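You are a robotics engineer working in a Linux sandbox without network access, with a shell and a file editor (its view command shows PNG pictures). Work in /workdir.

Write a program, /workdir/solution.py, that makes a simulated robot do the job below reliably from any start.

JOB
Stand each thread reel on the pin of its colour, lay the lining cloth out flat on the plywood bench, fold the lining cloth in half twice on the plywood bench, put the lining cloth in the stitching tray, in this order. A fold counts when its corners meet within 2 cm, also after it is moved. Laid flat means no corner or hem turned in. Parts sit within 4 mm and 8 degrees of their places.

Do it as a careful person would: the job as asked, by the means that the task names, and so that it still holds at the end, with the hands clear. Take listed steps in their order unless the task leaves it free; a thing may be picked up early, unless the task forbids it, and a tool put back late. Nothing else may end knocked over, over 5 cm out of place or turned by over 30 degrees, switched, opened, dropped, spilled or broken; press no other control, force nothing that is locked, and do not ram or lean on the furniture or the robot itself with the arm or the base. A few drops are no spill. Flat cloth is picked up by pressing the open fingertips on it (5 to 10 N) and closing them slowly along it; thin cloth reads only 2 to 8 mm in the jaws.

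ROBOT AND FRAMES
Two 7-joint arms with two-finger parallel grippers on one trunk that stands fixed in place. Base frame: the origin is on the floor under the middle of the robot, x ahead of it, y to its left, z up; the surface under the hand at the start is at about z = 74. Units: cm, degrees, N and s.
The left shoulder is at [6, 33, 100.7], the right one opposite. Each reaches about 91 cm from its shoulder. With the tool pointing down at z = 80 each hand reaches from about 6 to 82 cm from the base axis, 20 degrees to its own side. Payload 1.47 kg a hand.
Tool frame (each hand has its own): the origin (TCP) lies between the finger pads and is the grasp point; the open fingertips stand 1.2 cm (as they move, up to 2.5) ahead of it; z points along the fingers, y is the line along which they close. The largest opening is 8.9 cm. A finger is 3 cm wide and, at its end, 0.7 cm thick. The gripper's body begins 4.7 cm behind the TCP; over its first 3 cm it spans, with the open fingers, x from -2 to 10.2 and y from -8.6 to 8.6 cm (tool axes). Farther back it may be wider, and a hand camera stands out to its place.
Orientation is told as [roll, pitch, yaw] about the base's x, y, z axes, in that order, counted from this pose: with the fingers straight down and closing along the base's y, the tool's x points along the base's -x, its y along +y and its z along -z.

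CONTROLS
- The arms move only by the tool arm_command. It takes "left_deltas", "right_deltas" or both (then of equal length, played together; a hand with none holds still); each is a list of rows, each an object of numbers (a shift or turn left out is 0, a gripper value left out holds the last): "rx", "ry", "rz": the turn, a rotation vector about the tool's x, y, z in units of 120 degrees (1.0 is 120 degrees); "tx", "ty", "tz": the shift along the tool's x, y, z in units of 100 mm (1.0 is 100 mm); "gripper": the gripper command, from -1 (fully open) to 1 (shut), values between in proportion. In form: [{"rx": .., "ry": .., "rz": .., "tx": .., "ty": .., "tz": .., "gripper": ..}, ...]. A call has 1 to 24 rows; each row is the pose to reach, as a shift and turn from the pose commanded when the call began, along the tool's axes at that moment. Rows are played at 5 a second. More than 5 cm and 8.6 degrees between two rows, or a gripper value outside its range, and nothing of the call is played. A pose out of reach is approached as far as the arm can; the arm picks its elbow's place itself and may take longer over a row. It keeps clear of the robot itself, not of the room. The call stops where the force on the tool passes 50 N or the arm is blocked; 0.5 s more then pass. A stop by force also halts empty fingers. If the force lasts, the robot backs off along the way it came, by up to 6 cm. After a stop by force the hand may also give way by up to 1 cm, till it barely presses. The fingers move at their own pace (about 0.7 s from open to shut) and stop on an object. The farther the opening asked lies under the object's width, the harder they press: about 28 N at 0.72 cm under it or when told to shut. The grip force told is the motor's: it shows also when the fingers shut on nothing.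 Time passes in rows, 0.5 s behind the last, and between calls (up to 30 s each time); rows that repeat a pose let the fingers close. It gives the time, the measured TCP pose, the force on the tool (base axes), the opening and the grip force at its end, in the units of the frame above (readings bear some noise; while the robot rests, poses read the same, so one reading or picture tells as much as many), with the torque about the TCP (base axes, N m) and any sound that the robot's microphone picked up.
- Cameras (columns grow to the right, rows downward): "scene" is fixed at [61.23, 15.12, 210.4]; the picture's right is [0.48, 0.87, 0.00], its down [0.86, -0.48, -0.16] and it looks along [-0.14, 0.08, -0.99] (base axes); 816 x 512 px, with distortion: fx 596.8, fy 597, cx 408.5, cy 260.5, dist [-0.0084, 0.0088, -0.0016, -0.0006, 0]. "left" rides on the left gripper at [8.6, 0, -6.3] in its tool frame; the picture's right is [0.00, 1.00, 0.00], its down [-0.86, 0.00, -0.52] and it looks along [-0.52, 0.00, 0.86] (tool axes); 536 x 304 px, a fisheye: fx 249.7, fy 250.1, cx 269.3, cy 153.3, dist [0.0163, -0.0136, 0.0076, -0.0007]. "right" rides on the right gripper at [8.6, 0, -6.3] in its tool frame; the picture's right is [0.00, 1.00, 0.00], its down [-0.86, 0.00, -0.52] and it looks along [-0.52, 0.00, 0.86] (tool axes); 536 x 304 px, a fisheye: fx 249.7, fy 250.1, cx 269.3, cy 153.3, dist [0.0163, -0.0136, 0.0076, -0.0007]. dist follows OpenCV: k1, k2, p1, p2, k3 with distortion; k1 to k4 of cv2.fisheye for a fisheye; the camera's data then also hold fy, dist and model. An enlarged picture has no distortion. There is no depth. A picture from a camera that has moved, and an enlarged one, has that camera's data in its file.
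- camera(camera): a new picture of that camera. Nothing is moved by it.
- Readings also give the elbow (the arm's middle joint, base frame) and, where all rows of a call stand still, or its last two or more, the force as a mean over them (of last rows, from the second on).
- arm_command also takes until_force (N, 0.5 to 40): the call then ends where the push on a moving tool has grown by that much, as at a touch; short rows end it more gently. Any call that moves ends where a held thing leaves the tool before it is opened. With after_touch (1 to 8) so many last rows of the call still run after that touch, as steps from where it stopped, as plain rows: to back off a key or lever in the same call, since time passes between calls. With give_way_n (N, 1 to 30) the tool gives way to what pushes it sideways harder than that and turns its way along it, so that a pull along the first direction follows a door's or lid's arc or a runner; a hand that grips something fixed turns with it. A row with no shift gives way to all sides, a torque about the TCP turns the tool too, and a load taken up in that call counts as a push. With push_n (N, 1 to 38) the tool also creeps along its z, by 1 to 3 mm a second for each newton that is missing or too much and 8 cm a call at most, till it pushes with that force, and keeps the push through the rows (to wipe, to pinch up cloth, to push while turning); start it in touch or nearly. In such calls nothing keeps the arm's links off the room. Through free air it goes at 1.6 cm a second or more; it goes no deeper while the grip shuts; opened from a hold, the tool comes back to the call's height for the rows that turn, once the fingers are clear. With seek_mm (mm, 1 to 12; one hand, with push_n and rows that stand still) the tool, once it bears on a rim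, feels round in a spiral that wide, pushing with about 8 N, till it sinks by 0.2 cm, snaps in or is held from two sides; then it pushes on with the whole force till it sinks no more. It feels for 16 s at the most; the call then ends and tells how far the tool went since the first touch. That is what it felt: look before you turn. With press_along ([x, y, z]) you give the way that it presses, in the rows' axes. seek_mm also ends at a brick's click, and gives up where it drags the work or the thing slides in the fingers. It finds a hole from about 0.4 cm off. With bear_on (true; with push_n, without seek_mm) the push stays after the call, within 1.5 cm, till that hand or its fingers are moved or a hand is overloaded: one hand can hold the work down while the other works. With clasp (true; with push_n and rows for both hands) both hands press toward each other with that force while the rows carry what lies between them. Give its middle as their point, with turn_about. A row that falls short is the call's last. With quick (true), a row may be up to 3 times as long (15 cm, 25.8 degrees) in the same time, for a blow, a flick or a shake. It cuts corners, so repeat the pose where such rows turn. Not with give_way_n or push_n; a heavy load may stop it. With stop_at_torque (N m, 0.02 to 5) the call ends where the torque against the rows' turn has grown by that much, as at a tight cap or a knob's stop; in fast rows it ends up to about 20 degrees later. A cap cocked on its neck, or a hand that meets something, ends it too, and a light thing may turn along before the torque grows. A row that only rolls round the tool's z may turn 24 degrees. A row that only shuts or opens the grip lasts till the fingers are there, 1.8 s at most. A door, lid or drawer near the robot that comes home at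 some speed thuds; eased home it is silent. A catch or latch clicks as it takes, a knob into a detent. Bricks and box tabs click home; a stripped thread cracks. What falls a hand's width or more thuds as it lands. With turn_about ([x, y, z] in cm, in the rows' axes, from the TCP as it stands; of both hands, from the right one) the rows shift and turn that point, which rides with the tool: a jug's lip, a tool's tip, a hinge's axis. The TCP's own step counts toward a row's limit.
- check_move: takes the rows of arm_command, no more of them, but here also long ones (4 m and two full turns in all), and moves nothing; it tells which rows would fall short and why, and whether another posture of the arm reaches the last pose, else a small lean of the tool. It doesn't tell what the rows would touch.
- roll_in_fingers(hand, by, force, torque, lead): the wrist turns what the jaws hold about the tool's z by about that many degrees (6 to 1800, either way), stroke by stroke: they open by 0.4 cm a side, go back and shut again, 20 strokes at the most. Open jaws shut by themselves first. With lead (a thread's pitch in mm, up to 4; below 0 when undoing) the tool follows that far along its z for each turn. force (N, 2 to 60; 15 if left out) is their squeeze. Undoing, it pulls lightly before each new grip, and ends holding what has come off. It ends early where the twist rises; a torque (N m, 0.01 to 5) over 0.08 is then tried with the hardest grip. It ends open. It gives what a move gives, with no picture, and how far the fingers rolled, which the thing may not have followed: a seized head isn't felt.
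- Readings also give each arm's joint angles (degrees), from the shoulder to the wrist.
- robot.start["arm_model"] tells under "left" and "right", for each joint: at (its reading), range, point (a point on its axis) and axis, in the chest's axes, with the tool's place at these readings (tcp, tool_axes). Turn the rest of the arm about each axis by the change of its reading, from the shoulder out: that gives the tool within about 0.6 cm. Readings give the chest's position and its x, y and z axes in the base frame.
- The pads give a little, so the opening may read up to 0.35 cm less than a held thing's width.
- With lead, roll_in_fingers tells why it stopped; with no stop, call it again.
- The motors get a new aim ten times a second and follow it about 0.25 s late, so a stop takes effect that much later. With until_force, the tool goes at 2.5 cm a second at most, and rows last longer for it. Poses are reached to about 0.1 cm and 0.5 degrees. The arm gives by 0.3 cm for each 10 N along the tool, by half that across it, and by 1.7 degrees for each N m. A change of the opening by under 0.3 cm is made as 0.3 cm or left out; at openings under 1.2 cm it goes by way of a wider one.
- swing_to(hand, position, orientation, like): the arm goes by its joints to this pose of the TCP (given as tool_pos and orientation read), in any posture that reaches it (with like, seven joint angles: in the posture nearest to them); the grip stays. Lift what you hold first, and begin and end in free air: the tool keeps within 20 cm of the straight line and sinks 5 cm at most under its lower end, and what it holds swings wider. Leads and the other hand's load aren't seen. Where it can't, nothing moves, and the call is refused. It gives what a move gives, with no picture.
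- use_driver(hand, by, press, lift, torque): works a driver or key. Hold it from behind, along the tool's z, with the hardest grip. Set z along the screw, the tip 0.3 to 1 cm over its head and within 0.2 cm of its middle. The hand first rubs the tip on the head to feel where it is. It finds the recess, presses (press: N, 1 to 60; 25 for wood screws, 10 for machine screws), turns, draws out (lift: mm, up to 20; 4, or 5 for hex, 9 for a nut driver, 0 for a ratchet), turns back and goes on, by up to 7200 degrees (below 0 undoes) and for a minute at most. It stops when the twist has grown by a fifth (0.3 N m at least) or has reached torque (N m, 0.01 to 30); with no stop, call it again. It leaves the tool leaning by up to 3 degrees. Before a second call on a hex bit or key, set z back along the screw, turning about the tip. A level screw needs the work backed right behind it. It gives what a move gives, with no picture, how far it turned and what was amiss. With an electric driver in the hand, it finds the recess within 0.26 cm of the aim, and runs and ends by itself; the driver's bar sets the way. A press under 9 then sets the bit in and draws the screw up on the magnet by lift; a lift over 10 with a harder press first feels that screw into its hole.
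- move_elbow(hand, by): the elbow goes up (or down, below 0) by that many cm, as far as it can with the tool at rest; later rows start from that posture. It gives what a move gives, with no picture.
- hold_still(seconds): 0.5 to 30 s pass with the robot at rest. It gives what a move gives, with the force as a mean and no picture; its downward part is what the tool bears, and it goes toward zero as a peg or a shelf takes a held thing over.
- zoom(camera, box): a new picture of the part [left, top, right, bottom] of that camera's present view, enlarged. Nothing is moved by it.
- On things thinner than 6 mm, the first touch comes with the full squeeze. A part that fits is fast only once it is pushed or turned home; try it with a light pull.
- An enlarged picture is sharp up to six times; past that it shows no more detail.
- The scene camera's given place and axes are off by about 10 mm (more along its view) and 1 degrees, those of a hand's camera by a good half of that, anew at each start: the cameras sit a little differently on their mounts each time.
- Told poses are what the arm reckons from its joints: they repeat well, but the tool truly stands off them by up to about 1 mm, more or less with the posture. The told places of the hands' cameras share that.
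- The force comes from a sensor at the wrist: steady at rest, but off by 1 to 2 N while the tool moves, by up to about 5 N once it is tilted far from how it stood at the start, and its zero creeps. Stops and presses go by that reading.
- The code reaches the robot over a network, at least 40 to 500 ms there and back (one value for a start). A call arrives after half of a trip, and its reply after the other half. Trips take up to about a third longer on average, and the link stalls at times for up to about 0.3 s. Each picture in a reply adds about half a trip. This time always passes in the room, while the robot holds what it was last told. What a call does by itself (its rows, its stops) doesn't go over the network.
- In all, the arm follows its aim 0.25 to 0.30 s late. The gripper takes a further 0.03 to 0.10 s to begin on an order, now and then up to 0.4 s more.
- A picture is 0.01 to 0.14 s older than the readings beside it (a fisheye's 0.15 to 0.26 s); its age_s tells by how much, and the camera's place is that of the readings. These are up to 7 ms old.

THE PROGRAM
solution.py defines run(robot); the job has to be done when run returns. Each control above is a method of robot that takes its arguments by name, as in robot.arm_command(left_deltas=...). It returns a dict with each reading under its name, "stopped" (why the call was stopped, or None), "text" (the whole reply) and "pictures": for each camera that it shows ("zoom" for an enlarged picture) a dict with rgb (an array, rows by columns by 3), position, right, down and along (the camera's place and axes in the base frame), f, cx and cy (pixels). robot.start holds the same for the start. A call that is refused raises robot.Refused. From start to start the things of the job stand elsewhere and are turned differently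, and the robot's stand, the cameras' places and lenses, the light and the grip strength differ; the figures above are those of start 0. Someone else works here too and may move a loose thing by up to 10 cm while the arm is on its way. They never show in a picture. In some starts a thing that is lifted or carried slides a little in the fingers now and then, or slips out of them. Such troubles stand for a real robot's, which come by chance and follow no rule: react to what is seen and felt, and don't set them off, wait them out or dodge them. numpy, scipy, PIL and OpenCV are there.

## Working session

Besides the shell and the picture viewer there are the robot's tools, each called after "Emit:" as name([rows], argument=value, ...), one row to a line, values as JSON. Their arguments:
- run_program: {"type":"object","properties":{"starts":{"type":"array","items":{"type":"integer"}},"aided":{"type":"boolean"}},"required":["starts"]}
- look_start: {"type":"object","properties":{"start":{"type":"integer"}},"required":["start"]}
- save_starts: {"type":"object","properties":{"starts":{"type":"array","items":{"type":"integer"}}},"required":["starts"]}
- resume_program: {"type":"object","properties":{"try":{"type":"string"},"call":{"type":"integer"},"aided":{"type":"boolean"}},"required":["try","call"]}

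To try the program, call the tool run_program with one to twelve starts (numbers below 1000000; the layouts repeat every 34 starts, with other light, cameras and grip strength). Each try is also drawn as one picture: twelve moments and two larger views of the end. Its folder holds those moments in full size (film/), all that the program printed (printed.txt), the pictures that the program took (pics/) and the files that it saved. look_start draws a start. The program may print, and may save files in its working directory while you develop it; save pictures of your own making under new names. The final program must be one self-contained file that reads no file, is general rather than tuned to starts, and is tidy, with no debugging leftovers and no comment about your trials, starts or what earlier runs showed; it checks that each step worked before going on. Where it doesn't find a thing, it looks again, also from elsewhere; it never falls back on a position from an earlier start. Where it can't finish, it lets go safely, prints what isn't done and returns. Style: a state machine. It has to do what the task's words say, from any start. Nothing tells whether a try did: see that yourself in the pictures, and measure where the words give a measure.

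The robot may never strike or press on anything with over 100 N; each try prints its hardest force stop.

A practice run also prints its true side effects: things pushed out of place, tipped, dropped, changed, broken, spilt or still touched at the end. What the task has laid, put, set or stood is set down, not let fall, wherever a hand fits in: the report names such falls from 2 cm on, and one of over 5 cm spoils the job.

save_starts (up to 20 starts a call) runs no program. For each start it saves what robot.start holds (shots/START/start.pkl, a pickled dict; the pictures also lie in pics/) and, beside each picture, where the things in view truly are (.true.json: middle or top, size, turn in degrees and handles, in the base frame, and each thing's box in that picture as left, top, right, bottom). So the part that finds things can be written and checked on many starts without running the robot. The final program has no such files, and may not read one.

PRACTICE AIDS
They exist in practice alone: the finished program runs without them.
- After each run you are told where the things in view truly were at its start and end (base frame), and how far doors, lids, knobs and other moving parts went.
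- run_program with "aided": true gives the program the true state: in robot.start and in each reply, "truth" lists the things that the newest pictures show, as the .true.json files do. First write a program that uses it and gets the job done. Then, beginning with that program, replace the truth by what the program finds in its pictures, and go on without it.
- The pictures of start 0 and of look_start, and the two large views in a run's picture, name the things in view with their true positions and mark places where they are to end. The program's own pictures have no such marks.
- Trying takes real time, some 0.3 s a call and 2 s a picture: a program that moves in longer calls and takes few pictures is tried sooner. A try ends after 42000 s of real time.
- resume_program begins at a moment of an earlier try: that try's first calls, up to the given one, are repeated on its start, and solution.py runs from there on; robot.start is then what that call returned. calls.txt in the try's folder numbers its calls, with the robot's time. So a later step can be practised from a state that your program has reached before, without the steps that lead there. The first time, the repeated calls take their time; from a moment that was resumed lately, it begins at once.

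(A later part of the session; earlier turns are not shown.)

```bash
cd /workdir; cat src/h_cloth.py
```

```text
# ---------------------------------------------------------------- states: the cloth

PINCH_OPENING, STROKE_START = 5.5, 2.2
ARM_GIVE = 0.035  # cm for each newton
LAYER = 0.1  # cm of pressed cloth
CLOTH_AREA = CLOTH_SIDES[0] * CLOTH_SIDES[1]
P = dict(opening=(5.0, 8.7), force=(10.0, 12.0), lean=(20.0, 20.0), drag=((6.0, 2.0), (6.0, 2.0)), inset=(2.0, 2.3), tilt=(0, 18),
         sweep=False, carry=2, carrydepth=3.0, carrystep=0.3, rim=True, laydrag=(6.0, 3.0), step=-0.05,
         ridge=True, margin=1.75, pleat=4.0, ridgeinset=1.3, topple=True, flat=1.1)


@dataclass(frozen=True)
class Pinch:
    """Both fingers pressed on the cloth, to meet at a spot. They move evenly; or one stays on the
    spot, higher by a step, while the other sweeps toward it."""
    spot: np.ndarray
    sweep: np.ndarray
    opening: float
    force: float = 10.0
    layers: int = 1
    step: float = None

    def pose(self, turn, opening, z):
        if self.step is None:
            return turn.touching(at(self.spot, z + LAYER * (self.layers - 1)), opening)
        tip = math.degrees(math.asin(self.step / (max(opening, 2.0) + 1.4)))
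        return turn.leaning(tip * self.sweep).touching(at(self.spot - opening / 2 * self.sweep, z + LAYER * (self.layers - 1)), opening)


def trail(hang, first, last):
    """Runs and heights by which a hanging cloth is laid down: it is dragged when its hem first
    touches, so that this trails, and again at last."""
    touch = hang + first + last
    return [(touch + 1.5, hang + 1.5), (touch - 1.5, hang - 1.5), (touch - 1.5 - first, hang - 3.5), (last + 3.0, 2.5), (0.0, 0.0)]


class ClothStates:
    """The states that lay the cloth out, fold it and put it in the tray."""

    def begin_cloth(self):
        self.place.heap = []
        self.fallback = self.recover_cloth
        return self.look_at_cloth

    def look_at_cloth(self):
        """Tells from the cloth's outline how far the job has come, and so what is next."""
        last, self.cloth = self.cloth, self.place.cloth_outline()
        self.folds = self.folds_seen()
        if self.folds is None or self.folds > len(self.closed):
            self.folds, self.closed = None, []
            gain = self.cloth.area - (last.area if last else 0.0)
            if self.nearly_flat() and (not self.smoothed or self.smoothed < 3 and gain > 8.0):
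                return self.smooth_cloth
            self.tries["stuck"] = 0 if gain > 0.04 * self.cloth.area else self.tries["stuck"] + 1
            return self.lift_cloth
        self.closed = self.closed[:self.folds]
        if self.folds < 2:
            return self.fold_cloth
        return None if self.place.in_tray(self.cloth.rim) else self.carry_cloth

    def folds_seen(self):
        """How often the cloth is neatly folded, 0 if it lies flat; None if it is neither."""
        sides = self.cloth.sides
        for halved in itertools.product((0, 1), (0, 1)):
            folds = sum(halved)
            wanted = np.tile(np.divide(CLOTH_SIDES, np.exp2(halved)), 2)
            off = min(np.abs(np.roll(sides, k) - wanted).max() for k in (0, 1))
            if max(off, self.cloth.unevenness) < (P["flat"], 2.5, 3.5)[folds]:
                return folds
        return None

    def nearly_flat(self):
        return self.cloth.area > 0.88 * CLOTH_AREA and self.cloth.unevenness < 4.0

    def cloth_routes(self, options, **how):
        if not all(options.values()):
            return []
        if len(options) == 1:
            how["other"] = self.place.parking(OTHER[next(iter(options))]).postures
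        return self.body.routes_together(options, PINCH_OPENING, self.place.blocks(), **how)

    def pinch_options(self, hand, pinches, outboard, onward, inboard_tilt=0):
        """The ways to take one of some pinches and go on, best with the camera outboard; onward
        yields costs and further poses for a pinch and a turn of the tool."""
        grips = []
        for (rank, pinch), side, more in itertools.product(enumerate(pinches), (90, -90), (0, 7, -7, 16, -16, 28, -28, 42, -42)):
            heading = bearing(pinch.sweep) + side
            camera_in = way(heading) @ outboard < 0
            turn = self.body.arm[hand].unwound(Pose.tilted(at(pinch.spot, BENCH_Z), heading, more + inboard_tilt * (2 * camera_in - 1)))
            grip = pinch.pose(turn, pinch.opening, BENCH_Z)
            grips.append((abs(more) + 40 * rank + 10 * camera_in, [grip.at_height(TRAVEL_Z), grip], (pinch, turn)))
        clear = [route.keys for route in self.body.routes(hand, grips, PINCH_OPENING, self.place.blocks()) if route.room > 0]
        grips = sorted((grip for grip in grips if any(grip[1] is keys for keys in clear)), key=lambda grip: grip[0])
        return [(cost + more, keys + poses, note) for cost, keys, note in grips[:9] for more, poses in onward(*note)]

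    def approach(self, routes):
        for hand in set(HANDS) - {route.hand for route in routes}:
            self.place.park(hand)
        for route in sorted(routes, key=lambda route: -route.keys[0].pos[0]):
            self.place.go(route)
        self.body.move({**{route.hand: route.keys[1].raised(7.0) for route in routes},
                        "open": {route.hand: route.note[0].opening for route in routes}})

    def press(self, grips, openings):
        """Puts the fingers down on the cloth. grips: for each hand a pinch and the turn of the
        tool. Returns the poses aimed at, and the height to which each hand has to go for its force."""
        body = self.body

        def poses(z):
            return {hand: pinch.pose(turn, openings[hand], z) for hand, (pinch, turn) in grips.items()}

        free = {hand: body.force(hand)[2] for hand in grips}
        over = [{**poses(BENCH_Z + 1.8), "speed": 10.0, "open": openings}] * any(body.pose(h).tips[2] > BENCH_Z + 3.0 for h in grips)
        body.move(*over, {**poses(BENCH_Z), "speed": 4.0})
        return poses(BENCH_Z), {
            hand: BENCH_Z + ARM_GIVE * np.clip(body.force(hand)[2] - free[hand] - pinch.force, -20.0, 10.0 * (pinch.step is None))
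            for hand, (pinch, _) in grips.items()}

    def pinch(self, grips):
        """Presses the open fingers on the cloth, shuts them along the bench and eases off."""
        aims, heights = self.press(grips, {hand: pinch.opening for hand, (pinch, _) in grips.items()})
        count = round(4 + 1.4 * max(pinch.opening for pinch, _ in grips.values()))
        tracks = {}
        for hand, (pinch, turn) in grips.items():
            openings = [pinch.opening, *np.linspace(pinch.opening, 0.0, count), 0.0, 0.0]
            tracks[hand] = [(pinch.pose(turn, opening, heights[hand] if opening > 0.3 else BENCH_Z + 0.2), opening)
                            for opening in openings]
        self.holding = {**self.holding, **grips}
        self.body.check(self.body.play(tracks, aims))
        self.note_holds()

    def note_holds(self):
        self.holding = {hand: grip for hand, grip in self.holding.items() if self.body.opening(hand) > 0.05}

    def stroke(self, grips, start):
        """Presses the fingers on the cloth, opens them along the bench from an opening on and takes them up."""
        aims, heights = self.press(grips, dict.fromkeys(grips, start))
        tracks = {}
        for hand, (pinch, turn) in grips.items():
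            z = heights[hand]
            steps = [(start, z)] + [(opening, z) for opening in np.linspace(max(start, 1.3), pinch.opening, 9)]
            steps += [(pinch.opening, height) for height in (z, z + 1.0, *np.linspace(z + 4.0, TRAVEL_Z - 2.0, 4))]
            tracks[hand] = [(pinch.pose(turn, opening, height), opening) for opening, height in steps]
        self.holding = {}
        self.body.check(self.body.play(tracks, aims))

    # Laying it out.

    def places_to_lay(self, width, front=28.0):
        """Frames for the cloth's near edge on the bare bench, the best first."""
        place = self.place
        depth = CLOTH_SIDES[int(width < np.mean(CLOTH_SIDES))]
        shape = Grid((0.0, -0.5), (1.01, 0.51), 1 / 16).points(0.0)[..., :2].reshape(-1, 2) * [depth, width]
        frames = [Frame(place.corner + [ahead, aside], turn) for ahead in (3.0, 5.5, 8.0, 11.0)
                  for aside in np.arange(45.0, 95.0) for turn in range(-20, 21, 4)]
        blocks = [block(place.tray.centre, TRAY_HALF, yaw=place.tray.yaw, rounding=1.0), *place.board_blocks()]
        points = np.array([frame.place(shape) for frame in frames])
        free = gaps(at(points, BENCH_Z - 30.0), blocks).min(1)
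        nearest = points[..., 0].min(1)
        cost = (4 * np.maximum(2.5 - free, 0) - 0.3 * np.minimum(free, 6.0) + 6 * np.maximum(place.corner[0] + 2.5 - nearest, 0)
                + 0.3 * np.abs(nearest - front) + np.array([abs(f.yaw) / 5 + abs(f.centre[1]) / 10 for f in frames]))
        best = []
        for k in np.argsort(cost)[:400]:
            if all(length(frames[k].centre - f.centre) + abs(frames[k].yaw - f.yaw) / 4 > 2.4 for f in best):
                best.append(frames[k])
        return best[:14]

    def lift_routes(self, tips, pleated):
        """Routes on which hands take tips of the cloth and hold it up between them, ready to be
        stretched. They sweep its hem up, or gather pleats that run in from the hem."""
        points = {hand: tip.point for hand, tip in tips.items()}
        middle = self.cloth.rim.mean(0)
        chords = {hand: points.get(OTHER[hand], middle) - points[hand] for hand in tips}
        overhang = P["margin"] + P["pleat"] if pleated else 2.0
        width = np.clip(length(chords["left"]) - 2 * overhang - 1.0, 17.0, 30.0) if len(tips) == 2 else 0.0
        hang = self.lane.place([26.0, 0.0])
        options = {}
        for hand, tip in tips.items():
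            toward = 1 if (tip.ways[0] - tip.ways[1]) @ chords[hand] > 0 else -1
            along = tip.ways[toward < 0]
            swing = wrap(-90 * SIDE[hand] - bearing(chords[hand])) + wrap(bearing(chords[hand]) - bearing(along))
            end = hang + [0.0, SIDE[hand] * width / 2]
            turned = width / 2 * unit(unit(-chords[hand]) + [0.0, SIDE[hand]])
            midway = (np.mean(list(points.values()), 0) + hang) / 2 + turned

            def onward(pinch, turn, arm=self.body.arm[hand], swing=swing * (width > 0), midway=midway, end=end):
                for lean in (0.0, 25.0):
                    yield lean / 5, [turn.touching(at(pinch.spot, BENCH_Z + 9.0)),
                                     arm.reaching(at(midway, 102.0), turn.heading + swing / 2, lean * way(arm.outward(midway))),
                                     arm.reaching(at(end, 122.0), turn.heading + swing, lean * way(arm.outward(end)))]

            inward, halving = toward * across(along), unit(np.add(*tip.ways))
            pinches = [Pinch(tip.point + (2.0 + skew / 40) * along + 4.0 * inward, way(skew) @ [inward, along], PINCH_OPENING, step=0.0)
                       for skew in (0.0, 40.0)]
            if pleated:
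                pinches = [Pinch(tip.corner + overhang * along + P["ridgeinset"] * inward, along, P["pleat"], step=0.0)]
            options[hand] = self.pinch_options(hand, pinches, -halving, onward)
        return self.cloth_routes(options)

    def lays_away(self, routes):
        """Whether the cloth is to be trailed away from the robot, to keep its upper side up."""
        if len(routes) < 2 or self.cloth.area < 0.6 * CLOTH_AREA:
            return False
        spots = {route.hand: route.note[0].spot for route in routes}
        return (self.cloth.rim.mean(0) - spots["right"]) @ across(spots["left"] - spots["right"]) > 0

    def lift_choices(self):
        """Yields lists of ways to take the cloth, the best first: by two tips, or else by one."""
        cloth = self.cloth
        pairs = [pair for pair in itertools.combinations(cloth.tips, 2) if length(pair[0].point - pair[1].point) > 17]
        pairs.sort(key=lambda pair: -cloth.worth(*pair))
        stuck = self.tries["stuck"] % 4 if cloth.area < 0.8 * CLOTH_AREA else 0
        for pair in pairs[stuck // 2:8] if stuck < 3 else []:
            hem = cloth.area > 0.6 * CLOTH_AREA and length(pair[0].point - pair[1].point) > 30.0 and cloth.worth(*pair) > 1.0
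            for pleated in (True, False) if hem and P["ridge"] else (False,):
                yield [dict(zip(HANDS, pair)), dict(zip(HANDS, pair[::-1]))], pleated
        for tip in sorted(cloth.tips, key=lambda tip: -tip.quality):
            yield [{hand: tip} for hand in HANDS], False

    def lift_cloth(self):
        """Takes the cloth by what look like the ends of an edge, holds it up and stretches it."""
        body = self.body
        self.lane = self.places_to_lay(CLOTH_SIDES[0])[0]
        for ways, self.pleated in self.lift_choices():
            plans = [routes for tips in ways for routes in [self.lift_routes(tips, self.pleated)] if routes]
            if plans:
                break
        else:
            raise Setback("no hand can take the lining cloth")
        routes = min(plans, key=lambda routes: total_price(routes) + 30 * self.lays_away(routes))
        self.away, self.smoothed = self.lays_away(routes), 0
        self.approach(routes)
        grips = {route.hand: route.note for route in routes}
        self.pinch(grips)
        missed = {hand: (replace(pinch, spot=pinch.spot + 2.0 * unit(self.cloth.rim.mean(0) - pinch.spot)), turn)
                  for hand, (pinch, turn) in grips.items() if hand not in self.holding}
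        if missed:
            body.move({hand: body.pose(hand).raised(4.0) for hand in missed})
            self.pinch(missed)
        if len(self.holding) < len(routes):
            raise Setback("the lining cloth is not in the fingers")
        body.move(*[{route.hand: route.keys[k] for route in routes} for k in (2, 3, 4)])
        if len(routes) == 2:
            spare = (np.hypot(*CLOTH_SIDES) - 6.0 - length(routes[0].keys[4].tips - routes[1].keys[4].tips)) / 2
            body.attempt({r.hand: r.keys[4].shifted([0.0, SIDE[r.hand] * spare]) for r in routes}, speed=2.5,
                         until_force=2.5)
        return self.lay_cloth

    @property
    def overhang(self):
        """How much of the held hem lies beyond each hand."""
        return P["margin"] + P["pleat"] if self.pleated else 2.0

    def lay_routes(self, frame, width, away, drags):
        """Routes to trail the hanging cloth out in a frame, toward the robot or away from it."""
        hem = width + 2 * self.overhang
        span, inset = CLOTH_SIDES[int(hem < np.mean(CLOTH_SIDES))], P["ridgeinset"] if self.pleated else 3.0
        back = frame.axes[0] * (-1 if away else 1)
        *high, low, _ = trail(span - 3.0 + 4.0 * (hem < 32.0), *drags)
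        options = {}
        for hand, (pinch, first_turn) in self.holding.items():
            arm, here = self.body.arm[hand], self.body.pose(hand)
            spot, heading = frame.place([span - inset if away else inset, SIDE[hand] * width / 2]), here.heading + frame.yaw
            sweep = way(bearing(pinch.sweep) + heading - first_turn.heading)
            letting = Pinch(spot, sweep, 6.5)
            if self.pleated:
                letting = Pinch(spot, sweep, pinch.opening + 1.5, 6.0, step=0.0)
            elif P["topple"] and all(way(bearing(p.sweep) + self.body.pose(h).heading - t.heading) @ back > 0.5 for h, (p, t) in self.holding.items()):
                letting = Pinch(spot + 3.6 * sweep, sweep, 8.7, 6.0, step=P["step"])
            options[hand] = []
            for tilt, tip, lean in itertools.product((0, 14, -14, 28, -28), (0, 15, -15), (0, 20, 40)):
                turn = Pose.tilted(here.pos, heading, tilt).leaning(tip * sweep)
                keys = [here, *[arm.reaching(at(spot + run * back, BENCH_Z + height + 0.7), heading, lean * back) for run, height in high],
                        turn.touching(at(spot + low[0] * back, BENCH_Z + low[1] + 0.7)), turn.touching(at(spot, BENCH_Z + 0.7)),
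                        letting.pose(turn, letting.opening, BENCH_Z), turn.to(at(spot, TRAVEL_Z))]
                options[hand].append((abs(tilt) + 3 * abs(tip) + lean / 2, keys, (letting, turn)))
        return self.cloth_routes(options, onward=True)

    def lay_cloth(self):
        """Lowers the hanging cloth while drawing it along, so that it trails out on the bench."""
        body = self.body
        self.note_holds()
        if not self.holding:
            return self.recover_cloth
        for hand in set(HANDS) - set(self.holding):
            self.place.park(hand)
        width = length(body.pose("left").tips - body.pose("right").tips) - 0.8 if len(self.holding) == 2 else 0.0
        frames = self.places_to_lay(np.clip(width + 2 * self.overhang, *CLOTH_SIDES))
        widths = sorted({min(width, side + 1.0 - 2 * self.overhang) for side in CLOTH_SIDES}, reverse=True)
        drags = (P["laydrag"], (4.0, 0.0))
        ways = [(frame, widths[0], True, drag) for frame in frames[:8] for drag in drags if self.away]
        ways += [(frame, w, False, drag) for w in widths for frame in frames for drag in (*drags, (0.0, -6.0))]
        way_laid, routes = next(((how, routes) for how in ways for routes in [self.lay_routes(*how)] if routes), (None, None))
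        if not routes:
            raise Setback("there is no way to lay the lining cloth down")
        self.way_laid = way_laid
        out, *lowering, down = ({route.hand: route.keys[k] for route in routes} for k in range(1, 6))
        body.move({**out, "wait": 0.6, "speed": 22.0}, *lowering, {**down, "speed": 8.0}, speed=16.0)
        self.let_cloth_go({route.hand: route.note for route in routes})
        return self.look_at_cloth

    def let_cloth_go(self, grips):
        """Opens the fingers on the bench so that what they held is spread, and takes them up."""
        def leg(opening, z, **more):
            return {**{hand: pinch.pose(turn, opening, z) for hand, (pinch, turn) in grips.items()},
                    "open": dict.fromkeys(grips, opening), **more}

        if self.pleated:
            return self.stroke(grips, 0.0)
        if all(pinch.step is not None for pinch, _ in grips.values()):
            self.body.move({"open": dict.fromkeys(grips, STROKE_START), "wait": 0.4}, leg(STROKE_START, BENCH_Z + 0.6, speed=4.0))
            return self.stroke(grips, STROKE_START)
        self.body.move(*[leg(opening, BENCH_Z + 0.7, speed=3.0) for opening in np.linspace(STROKE_START, 6.5, 5)],
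                       leg(6.5, BENCH_Z + 3.0, speed=8.0), leg(6.5, TRAVEL_Z - 2.0))
        self.holding = {}

    def strokes(self):
        """The strokes toward the places where the cloth is shortest of its whole outline."""
        cloth, wanting = self.cloth, []
        for corner, ahead, back, side in cloth.whole_corners():
            near = cloth.shortfall(corner)
            inward = unit(max(near @ ahead, 0.3) * ahead + max(near @ back, 0.3) * back)
            aside = sum(1.5 * max(1 - 1.414 * (inward @ edge), 0.0) * edge for edge in (ahead, back))
            wanting.append((length(near) + 0.6, corner + aside, inward, length(near)))
            for point in corner + np.linspace(7.0, side - 7.0, 9)[:, None] * ahead:
                short = length(cloth.shortfall(point))
                wanting.append((short, point, across(ahead), short))
        strokes = []
        for need, point, inward, short in sorted(wanting, key=lambda want: -want[0]):
            opening = min(2 * short + 4.5, MAX_OPENING)
            if need > 1.3 and all(length(point - s.spot + s.opening * s.sweep) > 13.0 for s in strokes):
                strokes.append(Pinch(point + opening * inward, inward, opening, 7.0, step=P["step"]))
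        return strokes[:4]

    def smooth_cloth(self):
        """Strokes out what is turned in: one finger holds the cloth while the other moves toward the edge."""
        self.smoothed += 1
        for stroke in sorted(self.strokes(), key=lambda stroke: stroke.spot[1]):
            def onward(pinch, turn):
                yield 0.0, [pinch.pose(turn, STROKE_START, BENCH_Z)]

            plans = [self.cloth_routes({hand: self.pinch_options(hand, [stroke], 0 * stroke.sweep, onward)}) for hand in HANDS]
            for route in sorted(itertools.chain(*plans), key=lambda route: route.price)[:1]:
                self.place.park(OTHER[route.hand])
                self.place.go(route)
                self.stroke({route.hand: route.note}, STROKE_START)
        return self.look_at_cloth

    # Folding it.

    def trailing(self, hand, spot, back, turn, hang, drags, lean, z):
        """The poses to lower a hanging fold to a spot so that it trails out behind, and to leave it."""
        arm = self.body.arm[hand]
        poses = [arm.reaching(at(spot + run * back, z + height), turn.heading, turn.lean + (height < 3.0) * lean * back)
                 for run, height in trail(hang, *drags)]
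        opened = poses[-1].touching(at(spot - 1.0 * back, z), 3.5)
        return poses + [opened, opened.at_height(TRAVEL_Z)]

    def fold_routes(self, crease, half, folds, swing, frame):
        """Routes for both hands to lift the cloth by the ends of a crease, swing it and lay it down in a frame."""
        plans = []
        middle, back, opening = crease.mean(0), frame.axes[0], P["opening"][folds]
        hang = half - opening / 2
        for hands in (HANDS, HANDS[::-1]):
            options = {}
            for hand, end in zip(hands, crease):
                outboard, sweep = unit(end - middle), across(unit(crease[1] - crease[0]))
                pinch = Pinch(end - P["inset"][folds] * outboard, sweep, opening, P["force"][folds], 2 ** folds)
                spot = frame.centre + opening / 2 * back + Frame(np.zeros(2), swing).place(pinch.spot - middle)
                if folds and P["sweep"]:
                    pinch = replace(pinch, spot=pinch.spot + opening / 2 * sweep, step=0.0)

                def onward(pinch, turn, hand=hand, spot=spot):
                    up = self.body.arm[hand].reaching(at(pinch.spot, BENCH_Z + hang + 2.5), turn.heading, turn.lean)
                    for lean in (P["lean"][folds], 0.0, -15.0):
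                        yield abs(lean - P["lean"][folds]), [up] + self.trailing(
                            hand, spot, back, turn.turned(swing, turn.pos), hang, P["drag"][folds], lean, BENCH_Z + 0.5 * 2 ** folds)

                options[hand] = self.pinch_options(hand, [pinch], outboard, onward, P["tilt"][folds])
            plans.append(self.cloth_routes(options))
        return min(filter(None, plans), key=total_price, default=[])

    def plan_fold(self, corners, folds):
        """The price and the routes of the best next fold."""
        plans = [(math.inf, [], [])]
        sides = length(np.roll(corners, -1, 0) - corners)
        middles = (np.roll(corners, -1, 0) + corners) / 2
        home = self.places_to_lay(CLOTH_SIDES[0])[0].place([16.0, 0.0])
        for k in [np.argmax(sides[:2] + sides[2:])] if folds else (0, 1):
            crease, half = middles[k::2], sides[k::2].mean() / 2
            for swing, sign in itertools.product((0.0, 35.0, -35.0, 70.0, -70.0), (1, -1)):
                yaw = bearing(crease[1] - crease[0]) + swing + 90 * sign
                frame = Frame(home - (half / 2 + 2.0 * folds) * way(yaw), yaw)
                if min(plan[0] for plan in plans) < abs(swing) * 1.5:
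                    continue
                routes = self.fold_routes(crease, half, folds, swing, frame)
                if routes:
                    reach = length(crease[1] - crease[0]) / 2
                    laid = frame.place([(0.0, -reach), (half, -reach), (half, reach), (0.0, reach)])
                    closed = [Frame(np.zeros(2), swing).place(side) for side in self.closed] + [-way(yaw)]
                    then = self.plan_carry(laid, closed)[0] / 2 if folds else 0.0
                    plans.append((total_price(routes) + abs(swing) / 3 + min(then, 150) + 25 * (half < 20.0 and not folds), routes, closed))
        return min(plans, key=lambda plan: plan[0])

    def put_fold_down(self, routes):
        body = self.body
        *hung, touch, drag, low, down, opened, clear = ({route.hand: route.keys[k] for route in routes}
                                                        for k in range(2, len(routes[0].keys)))
        body.move(*hung, {"wait": 0.6}, speed=14.0)
        body.move(touch, drag, low, {**down, "speed": 6.0}, speed=10.0)
        body.move({**opened, "open": dict.fromkeys(opened, 3.5), "speed": 3.0, "wait": 0.2}, clear)
        self.holding = {}
        return self.look_at_cloth

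    def fold_cloth(self):
        body = self.body
        _, routes, closed = self.plan_fold(self.cloth.corners, self.folds)
        self.tries["pinches"] += 1
        if not routes or self.tries["pinches"] > 4:
            self.tries["pinches"] = 0
            return self.lift_cloth
        self.approach(routes)
        grips = {route.hand: route.note for route in routes}
        self.pinch(grips)
        if len(self.holding) < 2 or self.folds and not all(self.single[h] + 0.065 < body.opening(h) < 0.9 for h in HANDS):
            self.stroke(grips, 0.0)
            return self.look_at_cloth
        self.single = {hand: min(body.opening(hand), 0.22) for hand in HANDS}
        self.closed, self.tries["pinches"] = closed, 0
        return self.put_fold_down(routes)

    # Putting it away.

    def carry_routes(self, spots, inward, span, quarter, skew):
        """Routes for hands to take the folded cloth at spots near its last fold and trail it into
        the tray, coming from one of the tray's sides."""
        tray, middle = self.place.tray, np.mean(list(spots.values()), 0)
        back, hang = way(tray.yaw + 90 * quarter + skew), span - P["carrydepth"]
        swing, spare = wrap(bearing(back) - bearing(inward)), 2 * TRAY_BAY_HALF[quarter % 2] - span
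        lead = min(2.5 + abs(skew) / 8, spare / 2)
        goal = tray.place(TRAY_BAY) + (P["carrydepth"] + lead - TRAY_BAY_HALF[quarter % 2]) * back
        drags = (6.0, 3.0) if P["rim"] and quarter != 1 else (spare - lead - 2.0, 0.0)
        options = {}
        for hand, spot in spots.items():
            aside = Frame(np.zeros(2), swing).place(spot - middle)

            def onward(pinch, turn, hand=hand, end=goal + aside):
                arm, turned = self.body.arm[hand], turn.turned(swing, turn.pos)
                for lean in (20.0, 0.0):
                    laying = self.trailing(hand, end, back, turned, hang, drags, lean, TRAY_FLOOR_Z + 1.0)
                    yield (20.0 - lean) / 4 + length(np.subtract(laying[-1].lean, turned.lean) - lean * back), [
                        turn.touching(at(pinch.spot + 0.3 * hang * inward, BENCH_Z + 0.7 * hang)),
                        arm.reaching(at(pinch.spot + 0.5 * hang * inward, 84.0 + hang), turn.heading, turn.lean),
                        arm.reaching(at(laying[0].tips, 84.0 + hang), turned.heading, turned.lean), *laying]

            pinch = Pinch(spot, inward, P["carrydepth"] + 1.8, 20.0, step=P["carrystep"])
            options[hand] = self.pinch_options(hand, [pinch], unit(spot - middle), onward)
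        return self.cloth_routes(options)

    def plan_carry(self, corners, closed):
        """The price and the routes of the best way to put the folded cloth in the tray: by both ends
        of its last fold, or else by the middle."""
        middles = (np.roll(corners, -1, 0) + corners) / 2
        k = np.argmax(middles @ closed[-1])
        along, span = unit(corners[k - 3] - corners[k]), length(middles[k - 2] - middles[k])
        inward = across(along)
        ends = np.array([corners[k] + 2.0 * along, corners[k - 3] - 2.0 * along]) + P["carrydepth"] * inward
        swings = sorted((abs(wrap(self.place.tray.yaw + 90 * quarter + skew - bearing(inward))) / 6 + abs(skew), quarter, skew)
                        for quarter in range(4) for skew in (0, 12, -12))
        holds = [[dict(zip(hands, ends)) for hands in (HANDS, HANDS[::-1])], [{hand: ends.mean(0)} for hand in HANDS]]
        for rank, ways in enumerate(holds[::1 if P["carry"] == 2 else -1]):
            best = (math.inf, [])
            for (cost, quarter, skew), spots in itertools.product(swings, ways):
                if cost + 25 < best[0]:
                    routes = self.carry_routes(spots, inward, span, quarter, skew)
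                    if routes and cost + total_price(routes) < best[0]:
                        best = (cost + total_price(routes), routes)
            if best[1]:
                return best[0] + 150 * rank, best[1]
        return math.inf, []

    def carry_cloth(self):
        routes = self.plan_carry(self.cloth.corners, self.closed)[1]
        if not routes:
            return self.lift_cloth
        self.approach(routes)
        self.pinch({route.hand: route.note for route in routes})
        if len(self.holding) < len(routes):
            raise Setback("the lining cloth is not in the fingers")
        return self.put_fold_down(routes)

    def recover_cloth(self):
        """After a setback: a hanging cloth is laid down, a low one let go; then hands up and another look."""
        body = self.body
        self.note_holds()
        self.tries["hanging"] += 1
        if any(body.pose(hand).pos[2] > TRAVEL_Z for hand in self.holding) and self.tries["hanging"] % 3:
            return self.lay_cloth
        if self.holding:
            body.attempt({hand: body.pose(hand).at_height(BENCH_Z + 4.0) for hand in self.holding}, until_force=8)
        body.move({"open": dict.fromkeys(HANDS, PINCH_OPENING), "wait": 0.6})
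        self.holding = {}
        for hand in HANDS:
            body.withdraw(hand, TRAVEL_Z, self.place.blocks())
        return self.look_at_cloth
```

```bash
cd /workdir; for f in exp/y1.py exp/y4.py exp/res.py exp/dbg.py exp/x6.py exp/quick.py src/z_main.py; do echo "=== $f"; cat $f; done
```

```text
=== exp/y1.py

Q=dict(d=4.4,out=1.5,step=0.17,force=20.,inset=(2.2,2.2),beyond=-3.7,lean=0.0,high=11.,zrel=0.6,wrel=2.2)
def over_routes(self,corners,k):
    p,q=[corners[k],corners[k-3]],[corners[k-1],corners[k-2]]
    along=unit(p[1]-p[0]); inward=across(along); plans=[]
    for hands in (HANDS,HANDS[::-1]):
        options={}
        for hand,a,b,s,inset in zip(hands,p,q,(1,-1),Q['inset']):
            spot=a+s*inset*along+Q['d']*inward
            goal=b+s*inset*unit(q[1]-q[0])+Q['beyond']*inward
            def onward(pinch,turn,hand=hand,goal=goal):
                arm=self.body.arm[hand]; run=goal-pinch.spot; L=length(run); u=unit(run); H=Q['high']
                for tilt in (0,12,-12,24,-24):
                    end=turn.leaning(tilt*way(turn.heading)).leaning(-Q['lean']*u)
                    mid=turn.blend(end,.5)
                    yield abs(tilt),[turn.touching(at(pinch.spot+.5*u,BENCH_Z+2.5)),
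                        arm.reaching(at(pinch.spot+.8*H*u,BENCH_Z+H),mid.heading,mid.lean),
                        arm.reaching(at(goal-1.4*H*u,BENCH_Z+H),mid.heading,mid.lean),
                        end.touching(at(goal-2.5*u,BENCH_Z+2.2)),end.touching(at(goal,BENCH_Z+Q['zrel'])),
                        end.touching(at(goal,BENCH_Z+Q['zrel']),Q['wrel']).at_height(TRAVEL_Z)]
            pinch=Pinch(spot,inward,Q['d']+Q['out'],Q['force'],step=Q['step'])
            options[hand]=self.pinch_options(hand,[pinch],-s*along,onward,0)
        plans.append(self.cloth_routes(options))
    return min(filter(None,plans),key=total_price,default=[])
def snap(j,hands=HANDS):
    for h in hands: j.body.call('zoom',camera=h,box=[148,70,388,304])
def spread(j):
    c=CT(j); return max(length(a-b) for a in c for b in c)
def over(j,pics=True):
    c=j.cloth.corners; sides=j.cloth.sides; k0=int(np.argmin(sides[:2]+sides[2:]))
    plans=[over_routes(j,c,k) for k in (k0,k0+2)]
    routes=min(filter(None,plans),key=total_price); body=j.body
    j.approach(routes); grips={r.hand:r.note for r in routes}
    j.pinch(grips)
    if pics: snap(j)
    up,hi1,hi2,low,down,clear=({r.hand:r.keys[k] for r in routes} for k in range(2,8))
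    body.move({**up,'speed':6.},hi1,hi2,low,{**down,'speed':5.},speed=12.)
    if pics: snap(j)
    body.move({'open':dict.fromkeys(HANDS,Q['wrel']),'wait':.4},{**{h:p.raised(4.) for h,p in down.items()},'speed':5.})
    if pics: snap(j)
    body.move(clear); j.holding={}
    j.cloth=j.place.cloth_outline(); o=j.cloth
    log('RESULT',f'spread {spread(j):.1f} area {o.area:.0f} sides {o.sides} uneven {o.unevenness:.1f}',CT(j).tolist())
    print('RESULT',f'spread {spread(j):.1f} area {o.area:.0f} sides {o.sides} uneven {o.unevenness:.1f}',CT(j).tolist())
def experiment(name,j):
    j.cloth=j.place.cloth_outline(); log('corners',j.cloth.corners.tolist(),CT(j).tolist())
    over(j)
=== exp/y4.py
def out(*a): log(*a); print(*a)
def carry(j,side):
    body=j.body; P.update(carrydepth=4.6,carrystep=.28)
    routes=j.plan_carry(j.cloth.corners,[np.array(side)])[1]; C0=CT(j)
    j.approach(routes); j.pinch({r.hand:r.note for r in routes}); snap(j,[r.hand for r in routes]); out('pinched',[body.opening(r.hand) for r in routes],(CT(j)-C0).round(1).tolist())
    j.put_fold_down(routes); o=j.cloth=j.place.cloth_outline()
    out('CARRIED',f'spread {spread(j):.1f} area {o.area:.0f} sides {o.sides} uneven {o.unevenness:.1f} in {j.place.in_tray(o.rim)}',CT(j).tolist())
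def experiment(name,j):
    j.cloth=j.place.cloth_outline(); body=j.body
    if name=='022_20:117':
        out(CT(j).tolist()); c=CT(j)[:,:2].mean(0)+[-1.,-1.]
        p=Pose.tilted(at(c,BENCH_Z),0.).touching(at(c,BENCH_Z+.15))
        j.place.go(body.best_route('left',[(0,[p.at_height(TRAVEL_Z),p])],0.,j.place.blocks()))
        body.move({'left':p.raised(3.),'open':{'left':0.}},{'left':p,'speed':3.}); out(body.force('left'),CT(j).tolist())
        body.call('hold_still',seconds=8); body.move({'left':p.raised(3.),'speed':4.},{'left':p.at_height(TRAVEL_Z)}); out('pressed',CT(j).tolist())
        j.cloth=j.place.cloth_outline(); carry(j,(0.,-1.))
    else: over(j)
=== exp/res.py

MOMENTS={'016_8:125': {'cams': {'scene': [[-0.2796653536281678, -0.02658687127817979, -0.6764875397878453, 0.1894450585404217, -1.0290486880307765, 0.48000257081216346, -0.2563107991632571], [4.949528694152832, 0.1512308120727539, -0.30390501022338867]], 'left': [[0.06349620416702023, -0.053654106237290514, -0.8593790201880466, -0.40279621572326013, 0.5722664438901938, -0.15348154361641902, -0.002598114998336093], [4.971717357635498, 0.15128827095031738, -0.28989171981811523]], 'right': [[-0.26814521600092733, -0.22744974145102353, 0.36508169249342964, 0.13696024629561573, -0.08931755433805409, 0.694525251037582, 0.01882997607215832], [5.094892978668213, 0.13657569885253906, -0.2837681770324707]]}, 'corner': [25.0, -62.5], 'tray': [59.71052815735506, -32.669211044906405, 235.34555014479113], 'board': [43.0, 35.5, 177.0], 't': 321.2}, '016_20:92': {'cams': {'scene': [[-0.023236811727710478, -0.07996223715657308, -1.6629204613720923, 0.22209022959230634, -0.5482871890023523, -0.5984822166693572, -0.5729556800929688], [4.883951187133789, 0.0854177474975586, -0.18232154846191406]], 'left': [[0.1987500933700754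, 0.0040096325930694355, -0.7236542184326398, 0.12842115513445318, -0.07827795163607422, -0.09321355459583995, 0.04181134740759059], [4.981518268585205, 0.11404752731323242, -0.20763921737670898]], 'right': [[0.26827970882163904, -0.44431529881935217, 1.0091965642416048, -0.10039618791017794, 0.35587034911626564, 0.3805203570195403, 0.06316648357725921], [5.014195442199707, 0.07811784744262695, -0.17344379425048828]]}, 'corner': [25.0, -57.0], 'tray': [53.547107926789856, -31.431350240158057, 252.61096689077488], 'board': [46.5, 39.5, 168.0], 't': 242.8}, '016_13:90': {'cams': {'scene': [[0.1320132308543078, -0.06334429987592635, 1.95937457110616, -0.8466135311381464, 0.11778282543878195, 0.05877661241214989, 0.7372074680122471], [4.831399440765381, 0.14763593673706055, -0.2809023857116699]], 'left': [[-0.13693023399914922, -0.4139355864647783, -0.512261124218714, 0.05418322063957708, 0.02745450460740089, 0.12127059745153257, 0.06375582653279967], [4.897063732147217, 0.12812089920043945, -0.2925248146057129]], 'right': [[-0.04096181007338447, -0.1972536446470772, 0.41792529025823066, -0.2121478475882709, 0.07341006899191323, 0.5005327966428282, 0.2670278585957632], [4.8330912590026855, 0.1862506866455078, -0.33190250396728516]]}, 'corner': [24.5, -52.5], 'tray': [55.99737161078846, -23.78274524354425, 275.8659115609696], 'board': [47.0, 44.0, 177.0], 't': 202.2}, '016_2:171': {'cams': {'scene': [[0.1520311219840207, 0.06643018964723105, -0.31198778659887655, -0.2712438738547094, -0.00810237792052062, 0.21502287574117365, -0.11020512259990167], [4.8683648109436035, 0.08280563354492188, -0.27593135833740234]], 'left': [[0.029320251066150858, -0.16077656904683502, 0.3600321120123858, 0.011855779276762136, -0.47872396891632213, -0.3996169493854224, -0.4908297163289173], [4.850399494171143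, 0.1400461196899414, -0.32892513275146484]], 'right': [[-0.075057229202484, 0.3170968921141545, 1.8937212705412096, 0.07723336178340082, -0.29088826866236056, -0.26245544643869995, -0.01863342194541185], [4.679656505584717, 0.13146305084228516, -0.331357479095459]]}, 'corner': [25.0, -62.5], 'tray': [63.23452718519571, -34.233573929558304, 211.4187717845511], 'board': [46.0, 34.5, 171.0], 't': 425.8}, '016_22:383': {'cams': {'scene': [[-0.0874484450424824, 0.085605157115202, -1.0843353723021119, -0.4512993552480247, -0.13260699664700887, -0.05454232881112109, -0.33392322374592137], [4.9701080322265625, 0.14660358428955078, -0.2964925765991211]], 'left': [[0.24598715913562433, -0.29060038603891747, -0.4792105946305086, 0.5710442437283788, 0.257216018159593, 0.34745671551175566, 0.19473057228921445], [5.004499435424805, 0.10157966613769531, -0.29565000534057617]], 'right': [[-0.32725276429767103, -0.596884289614147, -0.2781871739670097, -0.3046023282406483, 0.1395623141955158, 0.16426271541923054, 0.24670763874869067], [5.028385639190674, 0.09294605255126953, -0.2791714668273926]]}, 'corner': [24.5, -62.5], 'tray': [53.73843446488857, -37.36380491782541, 291.1058802017595], 'board': [43.5, 33.0, 3.0], 't': 1058.0}, '022_20:117': {'cams': {'scene': [[-0.023236811727710478, -0.07996223715657308, -1.6629204613720923, 0.22209022959230634, -0.5482871890023523, -0.5984822166693572, -0.5729556800929688], [4.883951187133789, 0.0854177474975586, -0.18232154846191406]], 'left': [[0.1987500933700754, 0.0040096325930694355, -0.7236542184326398, 0.12842115513445318, -0.07827795163607422, -0.09321355459583995, 0.04181134740759059], [4.981518268585205, 0.11404752731323242, -0.20763921737670898]], 'right': [[0.26827970882163904, -0.44431529881935217, 1.0091965642416048, -0.10039618791017794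, 0.35587034911626564, 0.3805203570195403, 0.06316648357725921], [5.014195442199707, 0.07811784744262695, -0.17344379425048828]]}, 'corner': [25.0, -57.0], 'tray': [53.547107926789856, -31.431350240158057, 252.61096689077488], 'board': [46.5, 39.5, 168.0], 't': 290.8}}
class _Proxy:
    def __init__(s,r,start): s._r,s.start=r,start
    def __getattr__(s,k): return getattr(s._r,k)
def resumed(robot):
    st=dict(robot.start); st.update(robot.hold_still(seconds=.5)); pics={}
    for c in('left','right','scene'):
        r=robot.camera(camera=c); pics[c]=r['pictures'][c]
    st['pictures']=pics; st['truth']=r.get('truth',[])
    name=min(MOMENTS,key=lambda k:abs(MOMENTS[k]['t']+2-st['time_s'])); M=MOMENTS[name]; log('MOMENT',name,st['time_s'])
    global find_bench,_t0
    _t0=_time.time()
    fb=find_bench; find_bench=lambda v:np.array(M['corner'])
    j=Job(_Proxy(robot,st)); p=j.place; find_bench=fb
    for c,(e,w) in M['cams'].items(): p.cameras[c].error=np.array(e); p.cameras[c].wood=np.array(w,np.float32)
    p.doubt=0.; p.tray=Frame(np.array(M['tray'][:2]),M['tray'][2]); p.board=M['board'] and Frame(np.array(M['board'][:2]),M['board'][2])
    for t in truth(j.body,'stitching tray'):
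        if 'centre' in t and length(np.array(t['centre'][:2])-p.tray.centre)>1.5: log('TRAY MOVED',t)
    for c,t in zip(COLOURS,truth(j.body,'thread reel')):
        if t['centre'][2]>78.5: p.seated=set(COLOURS)
        else: p.standing[c]=np.array(t['centre'])+[0,0,2.8]
    _json.dump({k:v for k,v in M.items() if k!='t'},open('calib.json','w'))
    j.begin_cloth(); _cloth[0]=1
    return name,j
def CT(j): return np.array(cloth_truth(j.body)['own_corners'])
def run(robot):
    try: experiment(*resumed(robot))
    except _Watchdog: print('WATCHDOG')
    except Exception: log('CRASH',_tb.format_exc()); print(_tb.format_exc()[-600:])
=== exp/dbg.py


import time as _time, json as _json, traceback as _tb
np.set_printoptions(precision=2,suppress=True,linewidth=200)
_t0=_time.time()
_log=open('log.txt','w')
_n=[0]
LIMIT=[3300,900]
class _Watchdog(BaseException): pass
_states=[0]; _cloth=[0]
def log(*a): print(*a,file=_log,flush=True)
def truth(b,name): return [t for t in b.readings.get('truth',[]) if t['name']==name]
def cloth_truth(b):
    c=truth(b,'lining cloth')
    return c[0] if c else None
_jl=open('joints.jsonl','w')
_call=Body.call
def _logged(self,control,**a):
    if _time.time()-_t0>LIMIT[0] or _n[0]>LIMIT[1]:
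        log('WATCHDOG'); raise _Watchdog()
    _n[0]+=1; before={h:self.joints(h) for h in HANDS}
    try: r=_call(self,control,**a)
    except self.robot.Refused as e:
        log(f'  #{_n[0]} REFUSED',e); raise
    _jl.write(_json.dumps({'n':_n[0],'control':control,'args':a,**{k:v for k,v in r.items() if k not in('pictures',)}})+'\n'); _jl.flush()
    if control in('camera','zoom'):
        log(f"  #{_n[0]} {control} {a['camera']}")
        for p in r['pictures'].values(): p['n']=_n[0]
        return r
    s=f"  #{_n[0]} [{r.get('time_s',0):.1f}s real {_time.time()-_t0:.0f} cpu {_time.process_time():.0f}] {control[:5]} { {k:v for k,v in a.items() if isinstance(v,(int,float))} or ''}"
    for h in HANDS:
        if h+'_deltas' in a or a.get('hand')==h:
            p=self.pose(h); s+=f" {h[0].upper()} {p.pos} h{p.heading:.0f} l{np.round(p.lean)} w{self.opening(h)} F{self.force(h)} T{np.round(np.array(r[h+'_wrist_torque'])@p.axes,2)}"
            if 'like' in a: s+=f" dq {np.abs(self.joints(h)-before[h]).max():.0f} off {np.abs(self.joints(h)-a['like']).max():.1f}"
    log(s)
    ex=[l for l in r['text'].split('\n') if not l.startswith(('left_','right_','chest','time_s','left joints','right joints','taken','stops so far','hardest'))]
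    if ex: log('       ',' '.join(ex)[:260])
    c=cloth_truth(self)
    if c and _cloth[0] and control=='arm_command': log('      C',' '.join(','.join(map(str,p)) for p in c['own_corners']),c['lies_open'],c['top_z'])
    return r
Body.call=_logged
_enter=Job.enter
def _entered(self,state):
    _states[0]+=1
    if _states[0]>600 or _time.time()-_t0>LIMIT[0]:
        log('WATCHDOG'); raise _Watchdog()
    log('STATE',state.__name__,*([self.colour,self.hand,self.tilt,self.spot] if 'reel' in state.__name__ else []))
    try: nxt=_enter(self,state)
    except (Setback,self.body.robot.Refused) as e:
        log('SETBACK',e); raise
    except Exception:
        log('CRASH',_tb.format_exc()); raise
    if state.__name__=='begin_cloth': _cloth[0]=1
    if state.__name__=='look_at_cloth':
        o=self.cloth; c=cloth_truth(self.body)
        log(f'  LOOK #{_n[0]} area {o.area:.0f} sides {o.sides} uneven {o.unevenness:.1f} folds {self.folds} closed {np.round(self.closed,1).tolist()} stuck {self.tries["stuck"]}',c and (c['lies_open'],c['own_corners']))
    if state.__name__ in('survey','begin_cloth'):
        p=self.place
        for c in p.cameras.values(): log('CAM',c.name,c.error)
        log('PLACE',p.corner,p.tray,p.board,p.standing)
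        _json.dump({'cams':{c.name:[c.error.tolist(),c.wood.tolist()] for c in p.cameras.values()},'corner':p.corner.tolist(),'tray':[*p.tray.centre,p.tray.yaw],'board':p.board and [*p.board.centre,p.board.yaw]},open('calib.json','w'))
    if state.__name__=='find_reel': log('  LYING',self.lying,self.place.standing.get(self.colour))
    if self.body.readings.get('truth') and 'reel' in state.__name__ and state.__name__ not in('choose_reel','plan_reel'):
        log('  TRUTH',[(*t['centre'],t['tilt']) for t in truth(self.body,'thread reel')])
    return nxt
Job.enter=_entered
_pinch=Job.pinch
def _pinched(self,grips):
    _pinch(self,grips)
    for h,(p,t) in grips.items(): log(f'  PINCH {h} spot {p.spot} in {bearing(p.sweep):.0f} layers {p.layers} ridge {p.step is None} open {p.opening} F {p.force} h{t.heading:.0f} lean {np.round(t.lean)} -> w {self.body.opening(h)}')
Job.pinch=_pinched
_stroke=Job.stroke
def _stroked(self,grips,start):
    for h,(p,t) in grips.items(): log(f'  SPREAD {h} spot {p.spot} in {bearing(p.sweep):.0f} open {p.opening:.1f} F {p.force} h{t.heading:.0f} lean {np.round(t.lean)} from {start}')
    _stroke(self,grips,start)
Job.stroke=_stroked
_letgo=Job.let_cloth_go
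def _letgone(self,grips):
    w=getattr(self,'way_laid',None)
    log(f'  LETGO pleated {self.pleated} stroked {all(p.step is not None for p,_ in grips.values())} wanted_away {self.away}',w and f'width {w[1]:.1f} away {w[2]} drag {w[3]} yaw {w[0].yaw}',*[f'{h} {p.spot} h{t.heading:.0f} l{np.round(t.lean)}' for h,(p,t) in grips.items()])
    _letgo(self,grips)
Job.let_cloth_go=_letgone
_run=run
def run(robot):
    try: _run(robot)
    except _Watchdog: print('WATCHDOG')
=== exp/x6.py

LIMIT[:]=[3900,3000]
_rng=np.random.default_rng()
_c=lambda *a:a[_rng.integers(len(a))]
_lifts=[0]
def draw():
    c=_c; dr=lambda:c((4.,0.),(8.,0.),(4.,5.))
    mp=c((1.75,4.),(1.75,2.6),(3.2,3.),(1.1,3.))
    P.update(opening=(5.,8.7),force=(10.,c(10.,16.)),drag=(dr(),dr()),inset=(2.,2.3),tilt=(0,c(7,18)),sweep=c(False,True),carry=c(2,2,1),carrydepth=c(2.5,3.5),carrystep=c(.3,.5),
             rim=c(True,False),laydrag=c((5.,0.),(6.,4.)),ridge=c(True,True,True,False),margin=mp[0],pleat=mp[1],ridgeinset=c(.9,1.5),topple=c(True,True,False),flat=1.1 if _lifts[0]<4 else 2.2)
    log('PARAM',P)
draw()
_look=Job.look_at_cloth
def _look2(self):
    n=_look(self)
    if n is None: log('DONE'); self.closed,self.smoothed,n=[],0,self.lift_cloth
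    if n==self.lift_cloth: _lifts[0]+=1
    if self.folds==1: _lifts[0]=0
    draw()
    return n
_look2.__name__='look_at_cloth'
Job.look_at_cloth=_look2
MOST_SECONDS=9000
=== exp/quick.py

# practice only: stand the loose reels aside instead of pinning them
def _choose(self):
    p=self.place
    for c in COLOURS:
        if self.tries[c]<8 and (c not in p.standing or p.standing[c][1]<p.board.centre[1]-5):
            self.colour=c; self.tries[c]+=1
            if c not in p.standing: return self.find_reel
            for tilt in GRIP_TILTS:
                if not self.reel_route('left',p.standing[c],tilt,REEL_OPENING): continue
                for x in (52,58,46,64,40):
                    s=at([x,p.board.centre[1]+10],79.6)
                    if min(length(s[:2]-t[:2]) for t in p.standing.values())>5 and self.reel_route('left',s,tilt,REEL_OPENING):
                        self.hand,self.tilt,self.spot='left',tilt,s; return self.take_reel
            return self.choose_reel
    return self.begin_cloth
_choose.__name__='choose_reel'
Job.choose_reel=_choose
=== src/z_main.py


# ---------------------------------------------------------------- the state machine

MOST_STATES, MOST_SETBACKS, MOST_SECONDS = 400, 40, 3000.0


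class Job(ReelStates, ClothStates):
    """Each state does one step, checks it and returns the next state. A setback leads to the
    fallback state of the present part of the job."""

    def __init__(self, robot):
        self.body = Body(robot)
        self.place = Workplace(self.body)
        self.fallback = self.survey
        self.tries = Counter()
        self.colour = self.hand = self.tilt = self.spot = self.lying = None
        self.last_seen = at(self.place.corner + [25.0, 95.0], BENCH_Z)
        self.gripping, self.barred = False, []
        self.cloth = self.folds = self.lane = self.single = None
        self.holding, self.closed, self.smoothed = {}, [], 0
        self.away = self.pleated = False

    def run(self):
        state = self.survey
        for _ in range(MOST_STATES):
            if not state or self.tries["setbacks"] > MOST_SETBACKS or self.body.readings["time_s"] > MOST_SECONDS:
                break
            try:
                state = self.enter(state)
            except (Setback, self.body.robot.Refused):
                self.tries["setbacks"] += 1
                state = self.fallback

    def enter(self, state):
        return state()


def run(robot):
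    Job(robot).run()
```

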